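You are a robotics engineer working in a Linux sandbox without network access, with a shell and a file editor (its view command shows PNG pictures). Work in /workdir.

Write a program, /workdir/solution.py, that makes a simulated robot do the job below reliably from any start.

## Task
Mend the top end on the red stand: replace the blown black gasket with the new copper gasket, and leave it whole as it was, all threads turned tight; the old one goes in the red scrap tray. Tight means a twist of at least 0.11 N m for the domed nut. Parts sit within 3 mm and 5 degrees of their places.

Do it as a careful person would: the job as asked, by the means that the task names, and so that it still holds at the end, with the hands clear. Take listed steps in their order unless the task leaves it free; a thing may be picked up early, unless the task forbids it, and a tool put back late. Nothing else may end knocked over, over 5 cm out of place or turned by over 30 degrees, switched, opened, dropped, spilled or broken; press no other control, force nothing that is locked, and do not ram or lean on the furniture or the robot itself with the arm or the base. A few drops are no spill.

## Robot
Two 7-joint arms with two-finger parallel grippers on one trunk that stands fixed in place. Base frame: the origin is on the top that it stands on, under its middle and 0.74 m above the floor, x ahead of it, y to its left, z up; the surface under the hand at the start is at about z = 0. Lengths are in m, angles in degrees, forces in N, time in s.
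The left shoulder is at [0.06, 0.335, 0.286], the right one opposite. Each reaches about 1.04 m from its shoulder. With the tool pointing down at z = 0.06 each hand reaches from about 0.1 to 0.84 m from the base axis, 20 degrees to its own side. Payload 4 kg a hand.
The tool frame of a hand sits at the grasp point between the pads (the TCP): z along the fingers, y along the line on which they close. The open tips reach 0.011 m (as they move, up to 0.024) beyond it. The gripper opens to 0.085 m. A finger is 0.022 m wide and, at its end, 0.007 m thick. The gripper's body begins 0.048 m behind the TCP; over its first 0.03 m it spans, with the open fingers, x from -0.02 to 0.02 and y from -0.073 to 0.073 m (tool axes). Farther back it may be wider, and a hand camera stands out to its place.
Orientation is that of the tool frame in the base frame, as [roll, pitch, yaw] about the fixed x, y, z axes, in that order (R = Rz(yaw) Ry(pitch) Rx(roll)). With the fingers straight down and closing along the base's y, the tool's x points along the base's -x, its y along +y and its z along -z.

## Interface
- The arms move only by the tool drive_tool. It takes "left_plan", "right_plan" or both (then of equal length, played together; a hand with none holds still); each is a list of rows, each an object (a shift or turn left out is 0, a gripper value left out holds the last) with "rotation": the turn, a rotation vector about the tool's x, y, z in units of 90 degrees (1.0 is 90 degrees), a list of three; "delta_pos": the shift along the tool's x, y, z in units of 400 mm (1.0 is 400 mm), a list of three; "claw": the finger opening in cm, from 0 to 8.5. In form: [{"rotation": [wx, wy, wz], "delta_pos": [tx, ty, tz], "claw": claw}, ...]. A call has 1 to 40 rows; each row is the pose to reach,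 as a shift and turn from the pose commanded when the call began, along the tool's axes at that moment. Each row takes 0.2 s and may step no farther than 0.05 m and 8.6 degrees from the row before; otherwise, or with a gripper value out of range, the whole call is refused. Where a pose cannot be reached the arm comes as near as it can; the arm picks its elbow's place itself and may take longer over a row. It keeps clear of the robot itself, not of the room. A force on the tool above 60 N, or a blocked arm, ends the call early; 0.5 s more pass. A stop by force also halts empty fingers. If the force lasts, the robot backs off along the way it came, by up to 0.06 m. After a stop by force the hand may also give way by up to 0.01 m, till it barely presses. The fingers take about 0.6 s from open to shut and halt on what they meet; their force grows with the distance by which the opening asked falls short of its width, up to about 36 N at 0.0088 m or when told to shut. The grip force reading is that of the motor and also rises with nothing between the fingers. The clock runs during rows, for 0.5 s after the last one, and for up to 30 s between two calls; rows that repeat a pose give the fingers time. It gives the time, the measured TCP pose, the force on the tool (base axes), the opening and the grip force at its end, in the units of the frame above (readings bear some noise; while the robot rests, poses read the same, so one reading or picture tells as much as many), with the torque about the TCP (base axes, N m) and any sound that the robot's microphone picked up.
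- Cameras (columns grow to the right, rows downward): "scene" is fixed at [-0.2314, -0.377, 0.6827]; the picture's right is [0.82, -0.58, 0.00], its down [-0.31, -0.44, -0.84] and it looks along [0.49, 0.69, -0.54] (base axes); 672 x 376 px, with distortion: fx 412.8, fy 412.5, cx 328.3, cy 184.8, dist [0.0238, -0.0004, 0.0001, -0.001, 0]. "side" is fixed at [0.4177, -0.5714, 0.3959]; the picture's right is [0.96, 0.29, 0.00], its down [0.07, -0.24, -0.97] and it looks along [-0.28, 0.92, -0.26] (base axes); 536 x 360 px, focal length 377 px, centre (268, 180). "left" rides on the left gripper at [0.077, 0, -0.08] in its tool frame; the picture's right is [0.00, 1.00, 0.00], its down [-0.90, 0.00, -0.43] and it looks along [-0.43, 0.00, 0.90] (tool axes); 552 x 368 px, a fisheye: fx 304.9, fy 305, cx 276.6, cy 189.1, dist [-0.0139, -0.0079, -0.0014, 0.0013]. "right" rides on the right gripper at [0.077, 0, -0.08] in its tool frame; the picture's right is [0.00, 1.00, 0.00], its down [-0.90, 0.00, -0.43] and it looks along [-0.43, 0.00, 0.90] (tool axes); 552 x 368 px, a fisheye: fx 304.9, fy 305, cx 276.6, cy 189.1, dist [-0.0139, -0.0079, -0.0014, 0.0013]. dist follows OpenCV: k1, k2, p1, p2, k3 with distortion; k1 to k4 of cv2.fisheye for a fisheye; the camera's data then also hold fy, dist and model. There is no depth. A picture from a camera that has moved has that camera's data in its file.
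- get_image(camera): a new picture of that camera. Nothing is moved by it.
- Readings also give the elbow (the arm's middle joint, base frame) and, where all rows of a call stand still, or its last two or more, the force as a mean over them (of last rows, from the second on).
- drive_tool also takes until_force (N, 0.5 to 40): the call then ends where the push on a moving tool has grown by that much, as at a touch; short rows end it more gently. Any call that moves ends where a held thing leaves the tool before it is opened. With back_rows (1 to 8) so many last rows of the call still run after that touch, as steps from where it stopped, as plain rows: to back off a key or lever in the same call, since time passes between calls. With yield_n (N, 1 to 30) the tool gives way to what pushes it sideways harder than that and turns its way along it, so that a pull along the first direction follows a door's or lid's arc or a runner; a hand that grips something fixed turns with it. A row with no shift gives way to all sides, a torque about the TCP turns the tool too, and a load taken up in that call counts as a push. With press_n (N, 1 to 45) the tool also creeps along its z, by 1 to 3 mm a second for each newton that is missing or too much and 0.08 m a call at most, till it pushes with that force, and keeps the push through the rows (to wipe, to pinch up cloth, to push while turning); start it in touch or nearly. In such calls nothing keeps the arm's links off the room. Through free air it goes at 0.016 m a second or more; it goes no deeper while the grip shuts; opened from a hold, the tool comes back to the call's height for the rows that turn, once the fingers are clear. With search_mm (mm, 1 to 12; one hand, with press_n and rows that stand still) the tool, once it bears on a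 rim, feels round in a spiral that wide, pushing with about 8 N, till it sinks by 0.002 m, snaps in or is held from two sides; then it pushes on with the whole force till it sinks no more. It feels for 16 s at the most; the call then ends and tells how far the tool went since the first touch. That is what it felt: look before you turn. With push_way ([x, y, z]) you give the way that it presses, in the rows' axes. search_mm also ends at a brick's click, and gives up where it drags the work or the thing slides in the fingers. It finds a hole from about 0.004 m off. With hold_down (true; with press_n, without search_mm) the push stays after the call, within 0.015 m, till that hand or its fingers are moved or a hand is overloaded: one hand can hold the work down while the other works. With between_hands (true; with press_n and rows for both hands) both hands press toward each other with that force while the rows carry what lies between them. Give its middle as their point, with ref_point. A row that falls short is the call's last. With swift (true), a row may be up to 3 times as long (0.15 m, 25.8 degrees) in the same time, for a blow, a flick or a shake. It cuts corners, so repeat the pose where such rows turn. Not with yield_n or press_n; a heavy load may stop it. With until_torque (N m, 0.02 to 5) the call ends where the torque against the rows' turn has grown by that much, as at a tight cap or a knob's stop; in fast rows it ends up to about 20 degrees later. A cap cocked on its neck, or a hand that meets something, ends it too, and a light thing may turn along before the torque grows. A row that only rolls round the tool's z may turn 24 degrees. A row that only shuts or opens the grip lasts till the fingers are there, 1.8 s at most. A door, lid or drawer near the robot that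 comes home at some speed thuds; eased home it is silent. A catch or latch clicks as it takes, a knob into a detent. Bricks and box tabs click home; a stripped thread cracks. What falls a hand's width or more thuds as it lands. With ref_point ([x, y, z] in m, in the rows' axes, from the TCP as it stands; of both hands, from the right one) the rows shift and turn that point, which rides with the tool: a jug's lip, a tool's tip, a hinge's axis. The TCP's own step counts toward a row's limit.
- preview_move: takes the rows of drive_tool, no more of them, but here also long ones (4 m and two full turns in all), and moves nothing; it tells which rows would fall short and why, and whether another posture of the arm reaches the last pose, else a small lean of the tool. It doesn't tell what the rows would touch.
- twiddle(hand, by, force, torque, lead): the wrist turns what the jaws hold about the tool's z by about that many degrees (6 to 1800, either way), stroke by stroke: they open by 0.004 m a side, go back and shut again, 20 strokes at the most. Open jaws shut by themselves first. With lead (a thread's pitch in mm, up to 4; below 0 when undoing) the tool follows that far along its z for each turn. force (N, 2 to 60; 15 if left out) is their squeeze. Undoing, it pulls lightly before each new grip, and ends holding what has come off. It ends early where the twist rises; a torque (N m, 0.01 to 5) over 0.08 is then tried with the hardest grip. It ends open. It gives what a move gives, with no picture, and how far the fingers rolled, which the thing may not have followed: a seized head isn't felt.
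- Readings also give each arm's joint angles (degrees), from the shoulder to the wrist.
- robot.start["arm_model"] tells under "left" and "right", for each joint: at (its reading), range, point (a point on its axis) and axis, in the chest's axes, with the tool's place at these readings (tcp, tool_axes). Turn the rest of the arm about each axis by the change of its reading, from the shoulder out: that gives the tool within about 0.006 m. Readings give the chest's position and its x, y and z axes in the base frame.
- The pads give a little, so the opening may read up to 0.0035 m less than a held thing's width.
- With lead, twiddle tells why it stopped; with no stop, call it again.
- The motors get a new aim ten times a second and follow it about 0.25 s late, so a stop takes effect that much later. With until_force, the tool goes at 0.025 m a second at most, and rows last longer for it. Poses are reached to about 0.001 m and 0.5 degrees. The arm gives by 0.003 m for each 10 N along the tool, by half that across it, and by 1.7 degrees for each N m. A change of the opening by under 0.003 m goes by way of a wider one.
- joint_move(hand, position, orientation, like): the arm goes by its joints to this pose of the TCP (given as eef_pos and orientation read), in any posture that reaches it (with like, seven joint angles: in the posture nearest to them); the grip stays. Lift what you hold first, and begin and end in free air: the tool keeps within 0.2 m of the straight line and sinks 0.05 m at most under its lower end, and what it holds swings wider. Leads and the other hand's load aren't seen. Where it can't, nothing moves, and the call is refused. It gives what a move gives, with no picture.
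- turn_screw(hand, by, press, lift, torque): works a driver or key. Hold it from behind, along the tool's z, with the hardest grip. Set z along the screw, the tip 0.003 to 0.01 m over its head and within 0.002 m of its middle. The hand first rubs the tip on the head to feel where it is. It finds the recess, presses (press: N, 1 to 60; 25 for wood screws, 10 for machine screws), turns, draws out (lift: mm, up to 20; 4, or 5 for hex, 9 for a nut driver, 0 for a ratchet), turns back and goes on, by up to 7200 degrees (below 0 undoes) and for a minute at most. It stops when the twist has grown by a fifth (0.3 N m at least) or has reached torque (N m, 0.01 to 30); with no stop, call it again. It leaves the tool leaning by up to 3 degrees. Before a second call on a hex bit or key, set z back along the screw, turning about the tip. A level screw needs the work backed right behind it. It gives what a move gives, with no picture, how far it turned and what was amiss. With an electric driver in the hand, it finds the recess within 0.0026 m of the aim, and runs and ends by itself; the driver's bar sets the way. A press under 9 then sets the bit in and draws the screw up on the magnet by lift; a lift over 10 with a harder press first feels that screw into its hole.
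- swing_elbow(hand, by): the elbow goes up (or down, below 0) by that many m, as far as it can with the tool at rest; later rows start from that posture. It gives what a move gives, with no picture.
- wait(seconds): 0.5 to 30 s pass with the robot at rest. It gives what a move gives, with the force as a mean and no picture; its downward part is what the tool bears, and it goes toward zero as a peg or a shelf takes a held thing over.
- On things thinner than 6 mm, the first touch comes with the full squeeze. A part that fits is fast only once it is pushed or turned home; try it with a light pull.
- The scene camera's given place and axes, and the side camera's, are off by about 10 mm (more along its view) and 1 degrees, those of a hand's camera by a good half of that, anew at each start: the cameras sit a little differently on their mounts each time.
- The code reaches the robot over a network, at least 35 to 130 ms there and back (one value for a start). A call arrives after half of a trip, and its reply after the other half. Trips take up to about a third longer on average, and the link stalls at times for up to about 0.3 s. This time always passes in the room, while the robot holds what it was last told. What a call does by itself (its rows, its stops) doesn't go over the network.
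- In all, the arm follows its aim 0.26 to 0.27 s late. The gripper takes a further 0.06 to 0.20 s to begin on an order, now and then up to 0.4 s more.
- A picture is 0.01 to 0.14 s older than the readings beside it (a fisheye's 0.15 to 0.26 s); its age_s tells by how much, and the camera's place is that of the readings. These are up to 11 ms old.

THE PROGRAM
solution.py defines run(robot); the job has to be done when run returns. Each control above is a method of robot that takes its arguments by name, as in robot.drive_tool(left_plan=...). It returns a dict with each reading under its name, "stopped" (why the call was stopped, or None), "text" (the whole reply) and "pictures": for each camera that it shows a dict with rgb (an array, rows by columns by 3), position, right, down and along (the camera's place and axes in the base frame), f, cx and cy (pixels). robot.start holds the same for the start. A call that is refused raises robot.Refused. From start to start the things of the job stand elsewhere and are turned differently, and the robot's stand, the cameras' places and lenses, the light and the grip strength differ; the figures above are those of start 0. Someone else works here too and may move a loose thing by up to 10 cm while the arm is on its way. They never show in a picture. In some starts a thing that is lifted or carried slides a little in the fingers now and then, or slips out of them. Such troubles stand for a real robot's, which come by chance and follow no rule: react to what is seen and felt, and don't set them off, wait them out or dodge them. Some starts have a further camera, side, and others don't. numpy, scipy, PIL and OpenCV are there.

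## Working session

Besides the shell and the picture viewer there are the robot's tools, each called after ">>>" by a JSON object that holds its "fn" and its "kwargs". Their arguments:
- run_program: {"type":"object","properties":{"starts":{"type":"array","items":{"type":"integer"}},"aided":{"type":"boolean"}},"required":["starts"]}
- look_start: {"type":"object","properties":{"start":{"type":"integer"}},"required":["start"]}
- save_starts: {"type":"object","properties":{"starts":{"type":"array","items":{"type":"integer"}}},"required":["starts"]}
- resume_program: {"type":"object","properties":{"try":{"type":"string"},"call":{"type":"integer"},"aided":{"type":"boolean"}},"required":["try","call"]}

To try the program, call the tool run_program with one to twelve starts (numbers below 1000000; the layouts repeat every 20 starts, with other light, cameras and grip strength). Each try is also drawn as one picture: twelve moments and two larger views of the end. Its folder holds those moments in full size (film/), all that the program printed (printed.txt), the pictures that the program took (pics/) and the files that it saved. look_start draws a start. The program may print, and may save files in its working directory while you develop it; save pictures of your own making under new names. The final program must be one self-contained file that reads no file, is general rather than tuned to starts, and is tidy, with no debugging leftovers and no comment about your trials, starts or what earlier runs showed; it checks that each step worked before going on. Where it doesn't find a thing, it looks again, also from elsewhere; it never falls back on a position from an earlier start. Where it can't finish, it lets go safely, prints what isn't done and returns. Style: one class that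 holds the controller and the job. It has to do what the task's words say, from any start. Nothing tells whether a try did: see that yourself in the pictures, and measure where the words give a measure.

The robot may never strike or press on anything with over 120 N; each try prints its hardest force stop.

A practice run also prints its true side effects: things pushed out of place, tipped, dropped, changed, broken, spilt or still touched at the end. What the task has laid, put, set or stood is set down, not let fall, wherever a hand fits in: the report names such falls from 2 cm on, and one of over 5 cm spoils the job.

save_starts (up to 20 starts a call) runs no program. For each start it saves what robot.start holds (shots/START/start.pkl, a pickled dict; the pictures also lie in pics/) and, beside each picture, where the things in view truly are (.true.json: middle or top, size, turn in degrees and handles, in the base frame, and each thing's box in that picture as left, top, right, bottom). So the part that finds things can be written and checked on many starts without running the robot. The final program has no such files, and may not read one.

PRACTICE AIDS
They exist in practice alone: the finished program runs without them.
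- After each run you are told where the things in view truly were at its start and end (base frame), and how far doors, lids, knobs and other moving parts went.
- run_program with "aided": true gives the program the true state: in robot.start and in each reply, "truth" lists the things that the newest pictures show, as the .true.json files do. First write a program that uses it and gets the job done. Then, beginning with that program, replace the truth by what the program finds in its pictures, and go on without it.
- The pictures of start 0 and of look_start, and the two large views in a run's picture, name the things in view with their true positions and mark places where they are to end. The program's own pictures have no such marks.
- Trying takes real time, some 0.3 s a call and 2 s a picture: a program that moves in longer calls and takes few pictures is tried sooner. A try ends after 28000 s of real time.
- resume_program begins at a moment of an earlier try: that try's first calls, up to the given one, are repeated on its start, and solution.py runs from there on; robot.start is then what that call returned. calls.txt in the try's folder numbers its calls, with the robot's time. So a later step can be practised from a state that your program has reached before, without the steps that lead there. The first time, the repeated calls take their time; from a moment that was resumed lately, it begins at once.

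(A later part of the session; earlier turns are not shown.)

```bash
cd /workdir/dev; wc -l job.py; cmp job.py job_v6.py && echo same; sed -n 1,420p job.py
```

```text
1331 job.py
same
"""Changes the head gasket of the top end on the red stand, with the right hand and its camera.

The four domed nuts come off and are stood on the bench. The head is lifted by its valve springs,
with camshaft and rocker carrier riding on it. The gaskets are changed by their tabs, and all goes
back in reverse. Parts are found by drawing their outlines onto the edges in the pictures.

A pose is (place, axes). The hand is told by place, heading (where its camera points, in degrees
and not wrapped, so that it also tells the wrist's winding) and lean (back from the camera's side).
"""
import itertools
import re

import cv2
import numpy as np
from scipy import ndimage
from scipy.optimize import least_squares
from scipy.spatial.transform import Rotation


def turn(axis, degrees):
    return Rotation.from_euler(axis, degrees, degrees=True).as_matrix()


def wrap(angle, period=360):
    return (angle + period / 2) % period - period / 2


def bearing(vector):
    return np.degrees(np.arctan2(vector[1], vector[0]))


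def up(z):
    return np.array([0.0, 0.0, z])


def level(place, z=0.0):
    return np.array([place[0], place[1], z])


def apart(one, other):
    """Distance as seen from above."""
    return np.linalg.norm((one - other)[..., :2], axis=-1)


def raised(pose, z):
    return pose[0] + up(z), pose[1]


def tilt(pose):
    return np.degrees(np.arccos(min(pose[1][2, 2], 1.0)))


def tool_axes(heading, lean=0.0):
    return turn('z', heading) @ np.diag([1.0, -1.0, -1.0]) @ turn('y', lean)


def pinching(place, heading, lean):
    """The hand's pose that has its fingertips over the place and its TCP at the place's height."""
    return place - PINCH * level(tool_axes(heading, lean)[:, 2]), heading, lean


def tip_reach(opening):
    """How far the fingertips stand out beyond the TCP."""
    return np.sqrt(0.058 ** 2 - (max(opening - 0.012, 0) / 2) ** 2) - 0.0339


def creases(image, faint):
    """The edges in a picture, as doubled angles whose length nears 1 where the step is well over `faint`."""
    doubled = ((np.gradient(image, axis=1) + 1j * np.gradient(image, axis=0)) ** 2).sum(2)
    field = doubled / (np.abs(doubled) + faint ** 2)
    return np.dstack([field.real, field.imag]).astype(np.float32)


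def draw_nut(axes, sight):
    """A nut with these axes as seen along the z of `sight`, 0.5 mm a pixel and lit from above."""
    across = np.arange(-28, 29, dtype=np.float32) / 2
    u, v, w = np.meshgrid(across, across, np.arange(-13, 13, 0.2, dtype=np.float32), sparse=True)
    x, y, z = (a * u + b * v + c * w for a, b, c in np.float32(axes.T @ sight))
    radius, flats = np.hypot(x, y), np.maximum(np.abs(x), 0.5 * np.abs(x) + 0.866 * np.abs(y))
    solid = (z < -7.5) & (radius < 8.5) | (z < 2.2) & (flats < 7) | (np.hypot(radius, z - 3.2) < 5.8)
    solid &= (z > -9) & ((radius > 3.6) | (z > 1))
    depth = cv2.GaussianBlur(np.where(solid.any(2), 0.2 * solid.argmax(2), 16), (0, 0), 0.6)
    normals = np.dstack([*np.gradient(depth, 0.5)[::-1], -np.ones_like(depth)])
    light = np.maximum(normals @ sight[2] / np.linalg.norm(normals, axis=2), 0) * solid.any(2)
    return cv2.GaussianBlur(light, (0, 0), 1)[..., None]


# Outlines are rows of (point, tangent) in mm, about the middle of the four studs,
# with the gasket's tab toward -y and z up from the part's foot.

def edge(x0, y0, x1, y1, z):
    length = np.hypot(x1 - x0, y1 - y0)
    count = max(int(length / 1.5), 2)
    u = (np.arange(count) + 0.5) / count
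    return np.c_[x0 + (x1 - x0) * u, y0 + (y1 - y0) * u,
                 np.tile([z, (x1 - x0) / length, (y1 - y0) / length, 0], (count, 1))]


def arc(x, y, radius, z, first=0, last=360):
    count = max(int(np.radians(last - first) * radius / 1.2), 3)
    a = np.radians(first + (last - first) * (np.arange(count) + 0.5) / count)
    return np.c_[x + radius * np.cos(a), y + radius * np.sin(a), np.full(count, z),
                 -np.sin(a), np.cos(a), np.zeros(count)]


def mirrored(*lines):
    return np.vstack(lines + tuple(line * [-1, 1, 1, 1, -1, 1] for line in lines))


def plate(x, y0, y1, r, z, gap=0):
    """A rectangle with round corners, left open for `gap` to each side of the middle of its low end."""
    return mirrored(edge(gap, y0, x - r, y0, z), arc(x - r, y0 + r, r, z, 270, 360),
                    edge(x, y0 + r, x, y1 - r, z), arc(x - r, y1 - r, r, z, 0, 90), edge(x - r, y1, 0, y1, z))


def part(name, lines, solids, swatch=((0, 0, 0),), tint=lambda red, blue, light: True):
    """A part's edges, the boxes that it fills, and where it shows which colour."""
    rows = np.vstack(lines)
    return {'name': name, 'points': rows[:, :3] / 1000, 'tangents': rows[:, 3:],
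            'solids': np.reshape(solids, (-1, 2, 3)) / 1000, 'swatch': np.array(swatch) / 1000, 'tint': tint}


STAND_BOLTS = [(x, y, 8) for x in (-48, 48) for y in (-56, 64)]
STUDS = [(24, -29), (-24, 29), (24, 29), (-24, -29)]
TAB_LINES = mirrored(edge(11, -69, 11, -42, 2), edge(0, -72.6, 8, -72.6, 2))
GASKET_LINES = [plate(36, -40, 52, 9, 2, gap=12), TAB_LINES, plate(22.5, 38, 46.6, 1, 2), arc(0, 0, 19.9, 2),
                *(arc(x, y, 4.8, 2) for x, y in STUDS)]
GASKET_SOLIDS = [[(-36, -40, 0), (36, 52, 1)], [(-11, -73, 0), (11, -40, 1)]]
GASKET_SWATCH = [(0, 31, 2), (30, -16, 2), (29, 0, 2), (-32, -36, 2),
                 *((side * x, y, 2) for x, y in ((30, 14), (12, -31), (31, 43), (13, 28)) for side in (-1, 1))]
GASKET_RIM = np.array([(x, 49.2, 0) for x in range(-20, 21, 5)]) / 1000
DARK = 0.95    # between black gasket and bare metal, as a share of the picture's middle brightness
HEAD_LINES = np.vstack([
    plate(45.9, -50, 57, 14, 36.5), plate(11.7, -7, 7, 1, 86.5),
    mirrored(edge(0, 47, 22.7, 47, 40), edge(22.7, 39, 22.7, 47, 40), edge(0, 38, 26, 38, 76),
             edge(0, -38, 26, -38, 76), edge(32.8, 15, 32.8, 31, 76), edge(32.8, -31, 32.8, -15, 76),
             arc(33, 0, 13.7, 76, 95, 150), arc(33, 0, 13.7, 76, 210, 265))])
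HEAD_SOLIDS = np.array([[(-44, -48, 0), (44, 55, 33)], [(-31, -37, 33), (31, 37, 75)], [(-11, -6.5, 75), (11, 6.5, 86)],
                        [(-28, -4, 75), (28, 4, 82)], [(-19, 39, 33), (19, 45, 73)]])
CYLINDER_SOLIDS = [[(-45, -49, 12), (45, 56, 94)], *([(x - 4.5, y - 4.5, 99), (x + 4.5, y + 4.5, 185)] for x, y in STUDS)]
ENGINE_BULK = np.array([[(-50, -54, 12), (50, 61, 195)]]) / 1000

ENGINE = part('top end', [HEAD_LINES + [0, 0, 97, 0, 0, 0], TAB_LINES + [0, 0, 96, 0, 0, 0], plate(58, -66, 74, 1, 8),
                          *(arc(x, y, 7, z) for x, y, z in STAND_BOLTS)],
              [*HEAD_SOLIDS + [0, 0, 97], *CYLINDER_SOLIDS, *([(x - 9, y - 9, 174), (x + 9, y + 9, 191)] for x, y in STUDS)])
HEAD = part('head', [HEAD_LINES, *(arc(x, y, 5, 76) for x, y in STUDS)], HEAD_SOLIDS)
OLD_GASKET = part('old gasket', GASKET_LINES, GASKET_SOLIDS, GASKET_SWATCH,
                  lambda red, blue, light: np.mean((blue > 0.82) & (red < 1.3) & (light < DARK)) > 0.45)
NEW_GASKET = part('new gasket', GASKET_LINES + [arc(0, 0, 23, 2)], GASKET_SOLIDS, GASKET_SWATCH,
                  lambda red, blue, light: np.mean((blue < 0.82) & (red > 1.05)) > 0.1)    # most of it may glare
TRAY = part('scrap tray', [plate(62.3, -84.6, 84.6, 9, 23)], [],
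            [(x, y, 4) for x in (-50, 50) for y in (-60, 0, 60)], lambda red, blue, light: np.median(red) > 1.8)
# The bare seat has much of a gasket's outline, and only the old gasket differs from it in brightness for sure.
SEATED_AGREEMENT = {HEAD['name']: 0.55, OLD_GASKET['name']: 0.42, NEW_GASKET['name']: 0.72}

# Heights over the bench, and the sizes that the fingers meet (m).
GASKET_SEAT, HEAD_SEAT, NUT_SEAT, THREAD_START, STUD_TOP, TRAY_FLOOR = 0.096, 0.097, 0.173, 0.181, 0.185, 0.004
TRAVEL_HEIGHT, RISE_HEIGHT, HIGH_REACH, WRIST_RANGE = 0.24, 0.15, 0.675, 152
PITCH = 0.00125
PINCH = 0.0175    # how far beyond the TCP the pads meet a small thing
NUT_WIDTH, NUT_GRIP, NUT_OPEN = 0.014, 0.0275, 0.023
NUT_POSTURES = [turn('z', yaw) for yaw in range(0, 60, 15)] + [turn('z', yaw) @ turn('y', 98) for yaw in range(0, 360, 15)]
HEAD_WIDTH, HEAD_GRIP, HEAD_OPEN = 0.065, np.array([0, 0.002, 0.0595]), 0.078
TAB_WIDTH, TAB_GRIP, TAB_OPEN = 0.0215, np.array([0, -0.065, 0.001]), 0.036
TORQUE_AIM, TORQUE_ENOUGH = 0.2, 0.135
ATTEMPTS = 5

# The robot's own footprint; the hand as discs (ahead, aside, height, radius) about its fingertips;
# and what a load and the fingers round it need of the bench, as discs (ahead, aside, radius).
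RIGHT_BASE, LEFT_BASE = np.array([0.06, -0.33, 0]), np.array([0.06, 0.33, 0])
HAND_ROOM = [*((0, 0, height, 0.05) for height in (0.1, 0.17, 0.24, 0.31)), *((0, y, 0.065, 0.024) for y in (-0.05, 0.05)),
             *((0.08, y, 0.1, 0.025) for y in (-0.033, 0, 0.033))]
NUT_ROOM = {'discs': [(0, 0, 0.016), (0, -0.015, 0.014), (0, 0.015, 0.014)], 'height': NUT_GRIP, 'radius': 0.016}
HEAD_ROOM = {'discs': [(x, y, 0.023) for x in (-0.03, 0, 0.033) for y in (-0.024, 0, 0.024)],
             'height': HEAD_GRIP[2], 'radius': 0.062}
ALL_ROUND = np.arange(-180, 180, 15)
CELL = 0.003


class TopEndRepair:
    def __init__(self, robot):
        self.robot = robot
        self.reading = robot.start
        self.adopt_measured_pose()
        self.mount = np.zeros(6)    # how far the hand camera sits off its given place and axes
        self.poses = {}             # where each part was last known to be
        self.held = None            # the part in the hand, with its pose in the tool's frame
        self.engine = self.gasket_seat = self.bench = None
        self.overviews = []         # pictures of the bench as it was at first
        self.taken = {}             # places on the bench that are in use, as (middle, radius)
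        self.nuts = []

    # ---------------------------------------------------------------- moving

    def tool(self):
        return (np.array(self.reading['right_eef_pos']),
                Rotation.from_euler('xyz', self.reading['right_orientation'], degrees=True).as_matrix())

    def fingertips(self):
        place, axes = self.tool()
        return place + PINCH * axes[:, 2]

    def opening(self):
        return self.reading['right_opening']

    def holds(self, width):
        return abs(self.opening() - width) < 0.003

    def adopt_measured_pose(self):
        self.aim = self.place, axes = self.tool()
        wound = self.reading['right_joint angles'][6] + bearing(self.place - RIGHT_BASE)
        self.heading = wound + wrap(bearing(axes[:, 1]) + 90 - wound)
        self.lean = round(np.degrees(np.arcsin(axes[2, 0])) / 3) * 3

    def here(self):
        return self.place, self.heading, self.lean

    def deviation(self):
        """The shift and turn from where the hand should be to where it is."""
        place, axes = self.tool()
        return place - self.place, Rotation.from_matrix(axes @ tool_axes(self.heading, self.lean).T).as_rotvec()

    @staticmethod
    def line(start, end, step=0.045, opening=None):
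        """Waypoints (place, heading, lean, opening) from start to end, easing into the last."""
        length = np.linalg.norm(end[0] - start[0])
        most = 23.5 if start[2] == end[2] == 0 and length < min(0.004, 3e-5 * abs(end[1] - start[1])) else 8.3
        count = int(np.ceil(max(length / step, np.hypot(end[1] - start[1], end[2] - start[2]) / most, 1e-6)))
        shares = [i / count for i in range(1, count)]
        shares += [1 - rest / length for rest in (0.012, 0.004, 0.001) if rest < 0.6 * length / count] + [1]
        return [(*(a + (b - a) * share for a, b in zip(start, end)), opening) for share in shares]

    def rows(self, way):
        rows, turning = [], np.zeros(3)
        for place, heading, lean, opening in way:
            short = Rotation.from_matrix(self.aim[1].T @ tool_axes(heading, lean)).as_rotvec(degrees=True)
            long = short * (1 - 360 / max(np.linalg.norm(short), 1e-9))
            turning = min(short, long, key=lambda other: np.linalg.norm(other - turning))
            rows.append({'delta_pos': (self.aim[1].T @ (place - self.aim[0]) / 0.4).tolist(),
                         'rotation': (turning / 90).tolist()})
            if opening is not None:
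                rows[-1]['claw'] = 100 * opening
        return rows

    def drive(self, way, **options):
        """Plays the waypoints. False if a touch, a twist, a lost load or the arm's reach ended them early."""
        for first in range(0, len(way), 40):
            start, rows = self.place, way[first:first + 40]
            self.reading = self.robot.drive_tool(right_plan=self.rows(rows), **options)
            self.place, self.heading, self.lean, _ = rows[-1]
            self.aim = self.place, tool_axes(self.heading, self.lean)
            stopped, (shift, twist) = self.reading['stopped'], self.deviation()
            short = np.linalg.norm(shift) > 0.008 or np.linalg.norm(twist) > 0.1
            if stopped and 'until_force' in options and 'measured' not in stopped:
                along = (self.place - start) / np.linalg.norm(self.place - start)
                self.place = start + along * ((self.tool()[0] - start) @ along)
                self.aim = self.place, self.aim[1]
            elif stopped or short or 'press_n' in options:
                self.adopt_measured_pose()
            if stopped and not options and 'left the tool' not in stopped:
                raise RuntimeError(stopped)
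            if stopped or short:
                return False
        return True

    def move(self, place, heading=None, lean=None, step=0.045, **options):
        end = place, self.heading if heading is None else heading, self.lean if lean is None else lean
        return self.drive(self.line(self.here(), end, step), **options)

    def feel(self, place, force):
        """Moves gently toward the place. True if something stopped the hand on the way."""
        return not self.move(place, step=0.004, until_force=force)

    def grip(self, opening):
        self.drive([(*self.here(), opening)] * 2)

    def settle(self):
        """Trims the aim in free air until the hand reads where it was told to be."""
        for _ in range(2):
            shift, twist = self.deviation()
            if np.abs(shift).max() < 0.0006 and np.linalg.norm(twist) < 0.007:
                return
            self.aim = self.aim[0] + 0.7 * shift, Rotation.from_rotvec(0.7 * twist).as_matrix() @ self.aim[1]
            self.drive([(*self.here(), None)])

    def reach(self, way):
        """How many of the waypoints the arm can reach, one after the other."""
        short = self.robot.preview_move(right_plan=self.rows(way)).get('right hand would fall short')
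        return int(re.search(r'\d+', short).group()) - 1 if short else len(way)

    def way_up(self, pose, height):
        """Corners from the pose up to the height. On the way a hand far out draws in, and one leaning for a nut rights itself."""
        place, heading, lean = pose
        upright = lean if self.held or 0 <= lean <= 20 else 0
        stretch = max(apart(place, RIGHT_BASE) / HIGH_REACH, 1)
        top = level(RIGHT_BASE + (place - RIGHT_BASE) / stretch, max(place[2], height)), heading, upright
        if upright == lean and stretch == 1:
            return [pose, top]
        return [pose, (level(place, max(place[2], RISE_HEIGHT)), heading, lean), top]

    def route(self, place, heading, lean, detour=False):
        """The corners of a way to the pose: straight up, across above everything, and straight down.

        Close to either shoulder the hand makes a detour to do its turning farther out. None if there is no way."""
        there = place, heading, lean
        if apart(place, self.place) < 0.008 and abs(heading - self.heading) + abs(lean - self.lean) < 8:
            return [self.here(), there] if self.reach([(*there, None)]) else None
        height = TRAVEL_HEIGHT + (0.022 if self.held and self.held[0] is HEAD else 0)
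        rise, fall = self.way_up(self.here(), height), self.way_up(there, height)[::-1]
        hub = (rise[-1][0] + fall[0][0]) / 2
        for base, least in ((RIGHT_BASE, 0.42), (LEFT_BASE, 0.24)):
            hub = level(base + (hub - base) * max(least / apart(hub, base), 1), hub[2])
        facing = bearing(hub - RIGHT_BASE)
        turning = [(hub, np.clip(pose[1], facing - WRIST_RANGE, facing + WRIST_RANGE), pose[2]) for pose in (rise[-1], fall[0])]
        choices = [rise + fall, rise + turning + fall]
        if detour or min(apart(self.place, RIGHT_BASE), apart(place, RIGHT_BASE)) < 0.36 and abs(heading - self.heading) > 60:
            choices.reverse()
        for corners in choices:
            legs = [self.line(start, end) for start, end in zip(corners, corners[1:])]
            skip = sum(map(len, legs)) // (41 - len(legs)) + 1
            way = [point for leg in legs for point in leg[::-skip][::-1]]
            if self.reach(way) == len(way):
                return corners
        return None

    def travel(self, place, heading, lean=0, opening=None, exact=True):
        """False if the load was lost on the way."""
        for detour in (False, True, True):
            corners = self.route(place, heading, lean, detour)
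            if not corners:
                break
            way = [(*self.here(), None)]
            for start, end in zip(corners, corners[1:]):
                rising = end[0][2] > start[0][2] and end is not corners[-1]
                way += self.line(start, end, 0.025 if self.held else 0.045, None if rising else opening)
            arrived = self.drive(way)
            if arrived and exact:
                self.settle()
            if arrived or self.reading['stopped']:
                return arrived
        raise RuntimeError('there is no way for the arm')

    def first_reachable(self, hand_poses):
        """The first (place, heading, lean) that the arm can travel to, with its heading wound to suit the wrist."""
        for place, heading, lean in hand_poses:
            facing = bearing(place - RIGHT_BASE)
            hand = place, facing + wrap(heading - facing), lean
            if self.route(*hand):
                return hand
        return None

    def hand_for(self, pose):
        """The hand's place, heading and lean that bring the held part to the pose."""
        _, offset, relative = self.held
        axes = pose[1] @ relative.T
        heading = self.heading + wrap(bearing(axes[:, 1]) + 90 - self.heading)
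        lean = np.degrees(np.arcsin(axes[2, 0]))
        return pose[0] - tool_axes(heading, lean) @ offset, heading, lean

    def held_pose(self):
        (place, axes), (_, offset, relative) = self.tool(), self.held
        return place + axes @ offset, axes @ relative

    def note_held(self, model, pose):
        place, axes = self.tool()
        self.held = model, (pose[0] - place) @ axes, axes.T @ pose[1]

    def release(self):
        if self.held:
            self.poses[self.held[0]['name']], self.held = self.held_pose(), None
        self.grip(min(max(self.opening() + 0.014, 0.026), 0.08))

    def put_down(self):
        """Lowers whatever is in the fingers until it rests, lets go and lifts the hand clear."""
        if self.opening() > 0.003 and self.reading['right_grasp_force'] > 5:
            self.feel(level(self.place, 0.015), 8 if self.opening() > 0.04 else 3)
        self.release()
        self.move(self.place + up(0.05))

    def untwist(self):
        """Goes back to the arm's usual posture if the shoulder has swung round or the elbow or wrist has turned over."""
        angles = self.reading['right_joint angles']
        if not self.held and (abs(angles[0] - bearing(self.place - RIGHT_BASE)) > 75 or angles[3] < 8 or angles[5] < 0):
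            self.move(level(self.place, 0.42))
            self.reading = self.robot.joint_move(hand='right', position=[0.36, -0.03, 0.42], orientation=[180, 0, 90],
                                                 like=[45, 15, 0, 70, 0, 95, 45])
            self.adopt_measured_pose()

    def stow_left_arm(self, shoulder):
        """Folds the left arm out to its side, its shoulder turned by the given angle."""
        angles = [shoulder, -10, shoulder + 75, 80, 10, 100, -150]
        model = self.robot.start['arm_model']['left']
        place, axes = np.array(model['tcp']), np.array(model['tool_axes']).T
        for angle, at, point, axis in reversed(list(zip(angles, model['at'], model['point'], model['axis']))):
            rotation = Rotation.from_rotvec(np.array(axis) * (angle - at), degrees=True).as_matrix()
            place, axes = point + rotation @ (place - point), rotation @ axes
        self.reading = self.robot.joint_move(
            hand='left', position=(place + self.robot.start['chest position']).tolist(),
            orientation=Rotation.from_matrix(axes).as_euler('xyz', degrees=True).tolist(), like=angles)

    # ---------------------------------------------------------------- seeing

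    def look(self):
        picture = self.robot.get_image(camera='right')['pictures']['right']
        image = cv2.GaussianBlur(np.asarray(picture['rgb'], np.float32), (0, 0), 0.6)
        half, tip = self.opening() / 2 - 0.0015, tip_reach(self.opening()) + 0.002
        finger = np.array([[(-0.013, half, -0.03), (0.013, half + 0.018, tip)],
                           [(-0.019, half, -0.07), (0.019, half + 0.05, tip - 0.04)]])
        screens = {'fingers': (self.tool(), np.vstack([finger, finger * [1, -1, 1]]))}
        if self.engine:
            screens[ENGINE['name']] = self.engine, np.array(CYLINDER_SOLIDS) / 1000
        if self.held:
            screens[self.held[0]['name']] = self.held_pose(), self.held[0]['solids']
        axes = np.array([picture['right'], picture['down'], picture['along']], float).T
        return {'image': image / max(np.median(image.max(2)), 1), 'position': np.array(picture['position'], float),
                'axes': Rotation.from_matrix(axes).as_matrix(), 'focal': np.array([picture['f'], picture['fy']]),
                'centre': np.array([picture['cx'], picture['cy']]), 'dist': list(picture['dist']), 'screens': screens,
                'hand': self.here()}

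    def look_from(self, hand_poses):
```

```bash
cd /workdir/dev; sed -n 420,800p job.py
```

```text
    def look_from(self, hand_poses):
        """A picture from the first of the poses that the arm can reach; None if it reaches none."""
        self.untwist()
        hand = self.first_reachable(hand_poses)
        if hand:
            self.travel(*hand, opening=None if self.held else 0.085, exact=False)
        return hand and self.look()

    def look_around(self, place):
        """Yields pictures of the place from above, each from another side or from higher up."""
        heading = self.heading
        for height, side in itertools.product((0.3, 0.4), (0, 180, 90, -90)):
            offsets = [(0, 0.55 * height, 0), (0, -0.55 * height, 0)] if self.held else [(0.03, 0, 0)]
            spots = [level(place, height) + turn('z', heading + side) @ offset for offset in offsets]
            view = self.look_from((spot, heading + side, 0) for spot in sorted(spots, key=lambda spot: -spot[0]))
            if view:
                yield view

    def camera(self, view, mount=None):
        mount = self.mount if mount is None else mount
        return view['position'] + view['axes'] @ mount[:3], view['axes'] @ Rotation.from_rotvec(mount[3:]).as_matrix()

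    def project(self, view, points, mount=None):
        place, axes = self.camera(view, mount)
        local = (points - place) @ axes
        radial = np.maximum(np.hypot(local[..., 0], local[..., 1]), 1e-9)
        angle = np.arctan2(radial, local[..., 2])
        bent = angle * np.polyval([*view['dist'][::-1], 1], np.minimum(angle, 1.4) ** 2)
        return local[..., :2] * (bent / radial)[..., None] * view['focal'] + view['centre']

    def visible(self, view, points, **screens):
        """Which points lie in the picture with no box between them and the camera."""
        pixels = self.project(view, points)
        seen = (pixels > 4).all(-1) & (pixels < np.array(view['image'].shape[1::-1]) - 5).all(-1)
        for (place, axes), boxes in {**view['screens'], **screens}.values():
            local = (points - place) @ axes
            way = (self.camera(view)[0] - place) @ axes - local + 1e-9
            for low, high in boxes:
                cuts = (low - local) / way, (high - local) / way
                enter, leave = np.minimum(*cuts).max(-1), np.maximum(*cuts).min(-1)
                seen &= (enter > leave) | (leave < 0.005) | (enter > 1)
        return seen

    @staticmethod
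    def sample(view, pixels):
        x, y = np.moveaxis(pixels.astype(np.float32), -1, 0)
        return cv2.remap(view['image'], x, y, cv2.INTER_CUBIC, borderMode=cv2.BORDER_REPLICATE)

    def from_above(self, view, middle, grid, **screens):
        """The picture laid onto the level plane through `middle` (rows along y), and where it is valid."""
        points = middle + np.stack(np.broadcast_arrays(grid, grid[:, None], 0), axis=-1)
        return self.sample(view, self.project(view, points)), self.visible(view, points, **screens)

    def outline(self, view, model, pose):
        """Which of the model's points show, their pixels, and the directions across its edges there."""
        points = pose[0] + model['points'] @ pose[1].T
        seen = self.visible(view, points, **{model['name']: (pose, model['solids'])})
        pixels = self.project(view, points[seen])
        along = self.project(view, points[seen] + 1e-4 * model['tangents'][seen] @ pose[1].T) - pixels
        return seen, pixels, along[:, ::-1] * [1, -1] / np.linalg.norm(along, axis=1)[:, None]

    def agreement(self, view, model, pose):
        """From 0 to 1: how well the picture shows this part, in its own colour, at this pose."""
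        seen, pixels, normals = self.outline(view, model, pose)
        in_hand = self.held and self.held[0] is model
        if seen.mean() < (0.2 if in_hand or model is TRAY else 0.4):
            return 0.0
        swatch = pose[0] + model['swatch'] @ pose[1].T
        swatch = swatch[self.visible(view, swatch, **{model['name']: (pose, [])})]
        if len(swatch) and not in_hand:
            red, green, blue = np.maximum(self.sample(view, self.project(view, swatch)[None])[0].T, 1e-3)
            if not model['tint'](red / green, blue / green, green):
                return 0.0
        across, along = (((self.sample(view, (pixels + way)[None]) - self.sample(view, (pixels - way)[None])) ** 2).sum(2)
                         for way in (normals, normals[:, ::-1] * [1, -1]))
        return float(np.mean((across - along) / (across + along + 0.06 ** 2)))

    def match_edges(self, view, model, pose, span):
        """For each point of the model that shows: the strongest edge near it, within `span` metres."""
        seen, pixels, normals = self.outline(view, model, pose)
        if seen.sum() < 8:
            return None
        distances = np.linalg.norm(pose[0] + model['points'][seen] @ pose[1].T - self.camera(view)[0], axis=1)
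        width = np.clip(span * view['focal'][0] / distances, 1.2, 30)
        steps = np.arange(-int(4 * width.max()) - 2, int(4 * width.max()) + 3) / 2
        profiles = self.sample(view, pixels[:, None] + steps[:, None] * normals[:, None])
        slopes = 2 * np.linalg.norm(np.gradient(ndimage.uniform_filter1d(profiles, 3, axis=0), axis=1), axis=2)
        peaks = (slopes[:, 1:-1] >= slopes[:, :-2]) & (slopes[:, 1:-1] > slopes[:, 2:])
        merit = peaks * np.sqrt(slopes[:, 1:-1]) * np.exp(-0.5 * (steps[1:-1] / width[:, None]) ** 2)
        best = merit.argmax(1) + 1
        before, at, after = (slopes[np.arange(len(best)), best + i] for i in (-1, 0, 1))
        offsets = steps[best] + 0.25 * np.clip((before - after) / np.minimum(before - 2 * at + after, -1e-9), -1, 1)
        return view, seen, pixels + offsets[:, None] * normals, normals, np.clip(at / 0.06 - 0.15, 0, 1) * (merit.max(1) > 0)

    def adjust(self, matches, model, pose, free, tolerance):
        """Moves the pose onto the matched edges. `free` names its freedoms; a 'C' also frees the camera's mount."""
        matches = [match for match in matches if match]
        if not matches:
            return pose
        free = np.array([letter in free for letter in 'xyzXYZCCCCCC'])
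        scale = np.repeat([1e-3, 1e-2, 1e-3, 3e-3], 3)
        weights = np.concatenate([match[4] for match in matches])

        def unpack(x):
            change = np.zeros(12)
            change[free] = x * scale[free]
            return (pose[0] + change[:3], pose[1] @ Rotation.from_rotvec(change[3:6]).as_matrix()), self.mount + change[6:]

        def misses(x):
            (place, axes), mount = unpack(x)
            points = place + model['points'] @ axes.T
            across = [((self.project(view, points[seen], mount) - pixels) * normals).sum(1)
                      for view, seen, pixels, normals, _ in matches]
            return np.r_[np.concatenate(across) * weights, 0.1 * x]

        pose, self.mount = unpack(least_squares(misses, np.zeros(free.sum()), loss='cauchy', f_scale=tolerance, max_nfev=15).x)
        return pose

    def fit(self, views, model, pose, free='xyZ', spans=(0.003, 0.0015, 0.0008, 0.0005)):
        for span in spans:
            matches = [self.match_edges(view, model, pose, span) for view in views]
            pose = self.adjust(matches, model, pose, free, max(span * 600, 0.4))
        return pose

    def search(self, view, model, middle, radius, yaws=np.arange(-180, 180, 7.5), cell=0.002):
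        """Yields the upright poses near `middle` at which the model's edges agree best with the picture."""
        size, count = int(np.linalg.norm(model['points'][:, :2], axis=1).max() / cell) + 2, int(radius / cell)
        grid = np.arange(-count - size, count + size + 1) * cell
        scores = np.zeros((len(yaws), 2 * count + 1, 2 * count + 1), np.float32)
        for z in np.unique(model['points'][:, 2]):
            image, valid = self.from_above(view, middle + up(z), grid)
            field = cv2.GaussianBlur(creases(image, 0.04) * valid[..., None], (0, 0), 0.8)
            layer = model['points'][:, 2] == z
            for score, yaw in zip(scores, yaws):
                spots = np.rint((model['points'][layer] @ turn('z', yaw).T)[:, :2] / cell).astype(int) + size
                tangents = model['tangents'][layer] @ turn('z', yaw).T
                doubled = -(tangents[:, 0] + 1j * tangents[:, 1]) ** 2
                stamp = np.zeros((2 * size + 1, 2 * size + 1, 2), np.float32)
                np.add.at(stamp, (spots[:, 1], spots[:, 0]), np.c_[doubled.real, doubled.imag])
                score += cv2.matchTemplate(field, stamp, cv2.TM_CCORR)
        for _ in range(3):
            index, row, column = np.unravel_index(scores.argmax(), scores.shape)
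            yield middle + np.array([column - count, row - count, 0]) * cell, turn('z', yaws[index])
            scores[:, max(row - 10, 0):row + 11, max(column - 10, 0):column + 11] = 0

    def best_fit(self, view, model, guesses, free, least=0.5):
        """The pose that the picture bears out, starting from the guesses; None if it bears out none."""
        best = None
        for guess in guesses:
            pose = self.fit([view], model, guess, free)
            agreement = self.agreement(view, model, pose)
            if agreement > least:
                best, least = pose, agreement
            if agreement > (0.9 if model is TRAY else 0.65):
                break
        return best

    def spot(self, view, model, near, radius):
        """The part's pose in this picture: seated, caught on the studs, or else lying on the bench or on something low."""
        if model is TRAY:
            known = [self.poses[TRAY['name']]] if TRAY['name'] in self.poses else []
            return self.best_fit(view, TRAY, itertools.chain(known, self.search(view, TRAY, level(near), 0.33)), 'xyZ')
        if model['name'] in self.poses and apart(near, self.engine[0]) < 0.04 + radius:
            height = HEAD_SEAT if model is HEAD else GASKET_SEAT
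            seat = raised(self.engine, height)
            pose = self.best_fit(view, model, [seat], 'xyzZ', SEATED_AGREEMENT[model['name']])
            if pose:
                return pose
            leans = [(0, 0)] if model is HEAD else [(0, 0), (0, 12), (0, -12), *((x, 0) for x in (10, -10, 20, -20, 30, -30))]
            hanging = ((seat[0] + up(z), seat[1] @ turn('xy', lean)) for z in np.arange(0, 0.095, 0.01) for lean in leans)
            on_top = self.search(view, model, level(seat[0], STUD_TOP), 0.05)
            pose = self.best_fit(view, model, itertools.chain(hanging, on_top), 'xyzXYZ')
            if pose and not self.seated(pose, height):
                return pose
        if model is HEAD:    # it looks much the same from either end, but is never turned round
            yaws = bearing(self.engine[1][:, 0]) + np.arange(-82.5, 90, 7.5)
            return self.best_fit(view, HEAD, self.search(view, HEAD, level(near), radius, yaws), 'xyzZ')
        poses = [self.best_fit(view, model, self.search(view, model, level(near, z), radius), free)
                 for z, free in ((0.002, 'xyzXYZ'), (0.011, 'xyzXYZ'), (0.02, 'xyzZ'))]
        return max(filter(None, poses), key=lambda pose: self.agreement(view, model, pose) - 0.004 * tilt(pose), default=None)

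    def find(self, model, *views):
        """Finds a part in the given pictures or, failing that, in new ones taken round its last place."""
        near = self.poses.get(model['name'], self.engine)[0]
        for view in itertools.chain(views, self.look_around(near)):
            pose = self.spot(view, model, near, 0.03) or self.spot(view, model, near, 0.33)
            if pose:
                self.poses[model['name']] = pose
                return pose
        raise RuntimeError(f'the {model["name"]} is nowhere to be seen')

    def see_held(self):
        """Measures how the part sits in the fingers now. False if it is not there."""
        model, (place, axes), pivot = self.held[0], self.held_pose(), self.fingertips()
        guesses = ((pivot + axes @ turn('x', angle) @ (axes.T @ (place - pivot) + shift), axes @ turn('x', angle))
                   for angle in (0, -6, 6, -12, 12, -20, 20, -30)
                   for shift in ((0, 0, 0), (0, 0, -0.005), (0, 0.005, 0), (0, -0.005, 0)))
        pose = self.opening() > 0.003 and self.best_fit(self.look(), model, guesses, 'xyzXZ')
        if pose:
            self.note_held(model, pose)
        return bool(pose)

    def see_nut(self, view, near, least, others=()):
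        """The pose of a nut that stands or lies within about 14 mm of the place; None if there is none."""
        place, camera = self.camera(view)
        along = near + up(0.008) - place
        sight = np.array([np.cross(camera[:, 1], along), np.cross(along, np.cross(camera[:, 1], along)), along]).T
        sight /= np.linalg.norm(sight, axis=0)
        grid = np.arange(-56, 57) * 0.0005
        rays = along + grid[:, None] * sight[:, 0] + grid[:, None, None] * sight[:, 1]
        image = np.log(np.maximum(self.sample(view, self.project(view, place + rays)), 0) + 0.1)
        field = cv2.GaussianBlur(creases(image, 0.08), (0, 0), 1.3)
        disc = np.float32(np.hypot(*np.mgrid[-28:29, -28:29]) < 27)
        strength = np.sqrt(cv2.matchTemplate((field ** 2).sum(2), disc, cv2.TM_CCORR) + 15)
        places = (place + rays * (near[2] + 0.0085 - place[2]) / rays[..., 2:])[28:-28, 28:-28]
        bolts = self.engine[0] + np.array(STAND_BOLTS) / 1000 @ self.engine[1].T
        allowed = np.all([apart(places, other) > 0.008 for other in (*bolts, *others)], axis=0)
        best = None
        for axes in NUT_POSTURES:
            stamp = cv2.GaussianBlur(creases(draw_nut(axes, sight), 0.09), (0, 0), 1.3) * disc[..., None]
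            score = allowed * cv2.matchTemplate(field, stamp / np.linalg.norm(stamp), cv2.TM_CCORR) / strength + 0.04 * axes[2, 2]
            if score.max() > least:
                best, least = (level(places.reshape(-1, 3)[score.argmax()], near[2]), axes), score.max()
        return best

    def changes(self, pairs, floor, least):
        """Places at that height where something of a nut's size differs within the pairs of pictures, plainest first."""
        grid = np.arange(-330, 331) * 0.001 if floor == 0 else np.arange(-90, 91) * 0.001
        middle, bulk = level(self.engine[0], floor), (self.engine, ENGINE_BULK if floor == 0 else [])
        total, count = np.zeros((len(grid), len(grid))), 1
        for pair in pairs:
            (now, valid), (then, also) = (self.from_above(view, middle + up(0.007), grid, bulk=bulk) for view in pair)
            now, then = (np.log(np.maximum(image, 0) + 0.1) for image in (now, then))
            now -= cv2.GaussianBlur(now - then, (0, 0), 12)
            differing = np.maximum(now - cv2.dilate(then, None), cv2.erode(then, None) - now).max(2)
            differing = np.clip(differing / 0.1 - 0.3, 0, 1) * (valid & also)
            total += np.maximum(cv2.GaussianBlur(differing, (0, 0), 5) - 1.5 * cv2.GaussianBlur(differing, (0, 0), 14), 0)
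            count += valid & also
        plainness = total / count
        peaks = np.argwhere((plainness == ndimage.maximum_filter(plainness, 21)) & (plainness > least))
        return [middle + (grid[column], grid[row], 0) for row, column in sorted(peaks, key=lambda peak: -plainness[tuple(peak)])]

    # ---------------------------------------------------------------- room on the bench

    def map_bench(self, views):
        """Maps how far each spot is from anything on the bench ('ground') and from what is so big that it may be tall ('air')."""
        grid = np.arange(-110, 111) * CELL
        points = self.engine[0] + np.stack(np.broadcast_arrays(grid, grid[:, None], 0), axis=-1)
        layers = [self.from_above(view, self.engine[0], grid, bulk=(self.engine, ENGINE_BULK)) for view in views]
        mosaic = np.ma.median(np.ma.array([np.log(np.maximum(image, 0.02)) for image, _ in layers],
                                          mask=[np.dstack([~valid] * 3) for _, valid in layers]), axis=0)
        known, mosaic = ~np.ma.getmaskarray(mosaic)[..., 0], mosaic.filled(0)
        hue = ndimage.uniform_filter(mosaic[..., ::2] - mosaic[..., 1:2], (2, 2, 1))
        local = np.abs((points - self.engine[0]) @ self.engine[1] - [0, 0.004, 0])[..., :2]
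        off_stand = (local - [0.058, 0.07]).max(-1)
        robot = np.min([apart(points, base) for base in (up(0), LEFT_BASE, RIGHT_BASE)], axis=0) < 0.08
        free = np.zeros_like(known)
        for bare, tolerance in (((off_stand > 0.008) & (off_stand < 0.022), 0.22),
                                (apart(points, np.array([0.06, 0.15, 0])) < 0.03, 0.07)):
            if (bare & known).any():
                alike = known & (np.linalg.norm(hue - np.median(hue[bare & known], axis=0), axis=2) < tolerance)
                alike &= ndimage.morphological_gradient(mosaic[..., 1], 3) < 0.3
                labels, _ = ndimage.label(ndimage.binary_opening(alike & ~robot, iterations=3))
                free |= np.isin(labels, labels[bare]) & (labels > 0)
        free = ndimage.binary_closing(free, iterations=2) & (off_stand > 0)
        tray = self.poses[TRAY['name']]
        low = free | (np.abs((points - tray[0]) @ tray[1])[..., :2] < [0.066, 0.088]).all(-1)
        wide = ndimage.distance_transform_edt(np.pad(~low, 12, constant_values=True)) * CELL > 0.066
        tall = ndimage.distance_transform_edt(~wide)[12:-12, 12:-12] * CELL < 0.033
        tall |= robot | ((local - [0.047, 0.055]).max(-1) < 0)
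        self.bench = {'points': points, 'ground': ndimage.distance_transform_edt(free) * CELL,
                      'air': ndimage.distance_transform_edt(~tall) * CELL}

    def clearance(self, kind, points):
        return ndimage.map_coordinates(self.bench[kind], (points - self.bench['points'][0, 0])[:, 1::-1].T / CELL, order=1)

    def air_room(self, places, heading, lean=0):
        """How much room the hand has to spare from tall things when its fingertips are at these places."""
        return np.min([self.clearance('air', places + tool_axes(heading, lean) @ (ahead, aside, -height)) - radius
                       for ahead, aside, height, radius in HAND_ROOM], axis=0)

    def ground_room(self, places, heading, need):
        """How much room a load and the fingers have to spare on the bench at these places."""
        spare = []
        for ahead, aside, radius in need['discs']:
            points = places + turn('z', heading) @ (ahead, aside, 0)
            spare.append(self.clearance('ground', points) - radius)
            spare += [apart(points, middle) - size - radius for middle, size in self.taken.values()]
        return np.min(spare, axis=0)

    def choose_spot(self, near, need, headings, lean=0):
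        """A free place near the given one to set something down, as the hand's pose there.

        The hand must also have room there when upright, and for any (turn, lean) that the need names under 'next'."""
        ways = list(dict.fromkeys([(0, lean), (0, 0), *need.get('next', ())]))
        places = self.bench['points']
        places = places[(self.bench['ground'] > 0.015) & (np.abs(apart(places, RIGHT_BASE) - 0.475) < 0.195)]
        merits = np.min([[np.minimum(self.air_room(places, heading + turned, leaning), self.ground_room(places, heading + turned, need))
                          for heading in headings] for turned, leaning in ways], axis=0)
        merits = np.where(merits > 0, np.minimum(merits, 0.012) - 0.04 * apart(places, near), -np.inf)
        for _ in range(60):
            which, best = np.unravel_index(merits.argmax(), merits.shape)
            if merits[which, best] == -np.inf:
                break
            hands = [self.first_reachable([pinching(level(places[best], need['height']), headings[which] + turned, leaning)])
                     for turned, leaning in ways]
            if all(hands):
                return hands[0]
            merits[np.ix_(np.abs(wrap(np.subtract(headings, headings[which]))) < 20, apart(places, places[best]) < 0.03)] = -np.inf
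        raise RuntimeError('there is no free place on the bench')

    def set_down(self, name, near, need, headings, lean, force):
        """Stands the load on a free place and lets go. False if it was lost before that."""
        width = self.opening()
        self.taken.pop(name, None)
        for attempt in range(ATTEMPTS):
            place, heading, _ = self.choose_spot(near, need, headings, lean)
            if not self.travel(place + up(0.03), heading, lean):
                return False
            self.feel(place - up(0.012), force)
            if not self.holds(width):
                return False
            if self.place[2] < place[2] + 0.011:
                self.taken[name] = level(self.fingertips()), need['radius']
                self.release()
                return True
            self.taken[name, attempt] = level(self.fingertips()), need['radius']
        raise RuntimeError('every place that looked free is in use')

    # ---------------------------------------------------------------- surveying

    def survey(self):
        try:
            self.stow_left_arm(25)
        except self.robot.Refused:
            self.travel(np.array([0.4, -0.2, 0.42]), self.heading, exact=False)
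            self.stow_left_arm(25)
        for x, y, heading in ((0.25, 0.08, 180), (0.33, 0.08, 0), (0.35, -0.15, 90), (0.35, 0.2, 0), (0.55, 0, 0)):
            view = self.look_from([(np.array([x, y, 0.42]), heading, 0)])
            if view and self.measure_engine(view):
                return
        raise RuntimeError('the top end is nowhere to be seen')

    def measure_engine(self, overview):
        """Finds the top end, then looks at it from all sides, which also shows how the camera is mounted."""
        yaws = np.array([-4, 0, 4])
        guesses = [next(self.search(overview, ENGINE, place, 0.016, bearing(axes[:, 0]) + side + yaws))
                   for place, axes in self.search(overview, ENGINE, level(self.place), 0.26) for side in (0, 180)]
        merits = [self.agreement(overview, ENGINE, self.fit([overview], ENGINE, guess, 'xyzZ')) for guess in guesses]
        if max(merits) < 0.35:
            return False
        pose = guesses[np.argmax(merits)]
        studs = [pose[0] + pose[1] @ (x / 1000, y / 1000, 0) for x, y in STUDS]
        nearest = min(studs, key=lambda stud: apart(stud, LEFT_BASE))
        self.stow_left_arm(float(np.clip(-bearing(nearest - LEFT_BASE), 15, 60)))
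        views = [overview]
        for heading, ahead, height in ((180, -0.01, 0.3), (90, -0.01, 0.3), (0, -0.01, 0.3), (0, 0.08, 0.34), (-90, -0.01, 0.3)):
            view = self.look_from((level(pose[0], height) + turn('z', heading + off) @ (ahead, 0, 0), heading + off, 0)
                                  for off in (0, 25, -25))
            views += [view] if view else []
        matches = []
        for view in views:
            own = next(self.search(view, ENGINE, pose[0], 0.026, bearing(pose[1][:, 0]) + yaws, 0.0015))
            matches.append(self.match_edges(view, ENGINE, self.fit([view], ENGINE, own, 'xyzZ'), 0.0006))
        for tolerance in (10, 2):
            pose = self.adjust(matches, ENGINE, pose, 'xyZC', tolerance)
        pose = self.fit(views, ENGINE, pose, 'xyZC', (0.0012, 0.0008, 0.0005, 0.0005))
        if len(views) < 4 or np.mean([self.agreement(view, ENGINE, pose) for view in views]) < 0.5:
            self.mount = np.zeros(6)
            return False
        self.engine, self.gasket_seat, self.overviews = pose, raised(pose, GASKET_SEAT), views
        self.poses.update({HEAD['name']: raised(pose, HEAD_SEAT), OLD_GASKET['name']: self.gasket_seat})
        self.nuts = [{'name': f'nut {number}', 'stud': pose[0] + pose[1] @ (x / 1000, y / 1000, 0)}
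                     for number, (x, y) in enumerate(STUDS, 1)]
        self.find(TRAY, *views)
        self.map_bench(views)
        gasket = self.poses['rest'] = self.find(NEW_GASKET, *views)
        self.taken['tab'] = gasket[0] + gasket[1] @ TAB_GRIP, 0.055
        self.taken[HEAD['name']] = self.choose_spot(pose[0], HEAD_ROOM, self.head_headings(pose))[0], HEAD_ROOM['radius']
        return True
```

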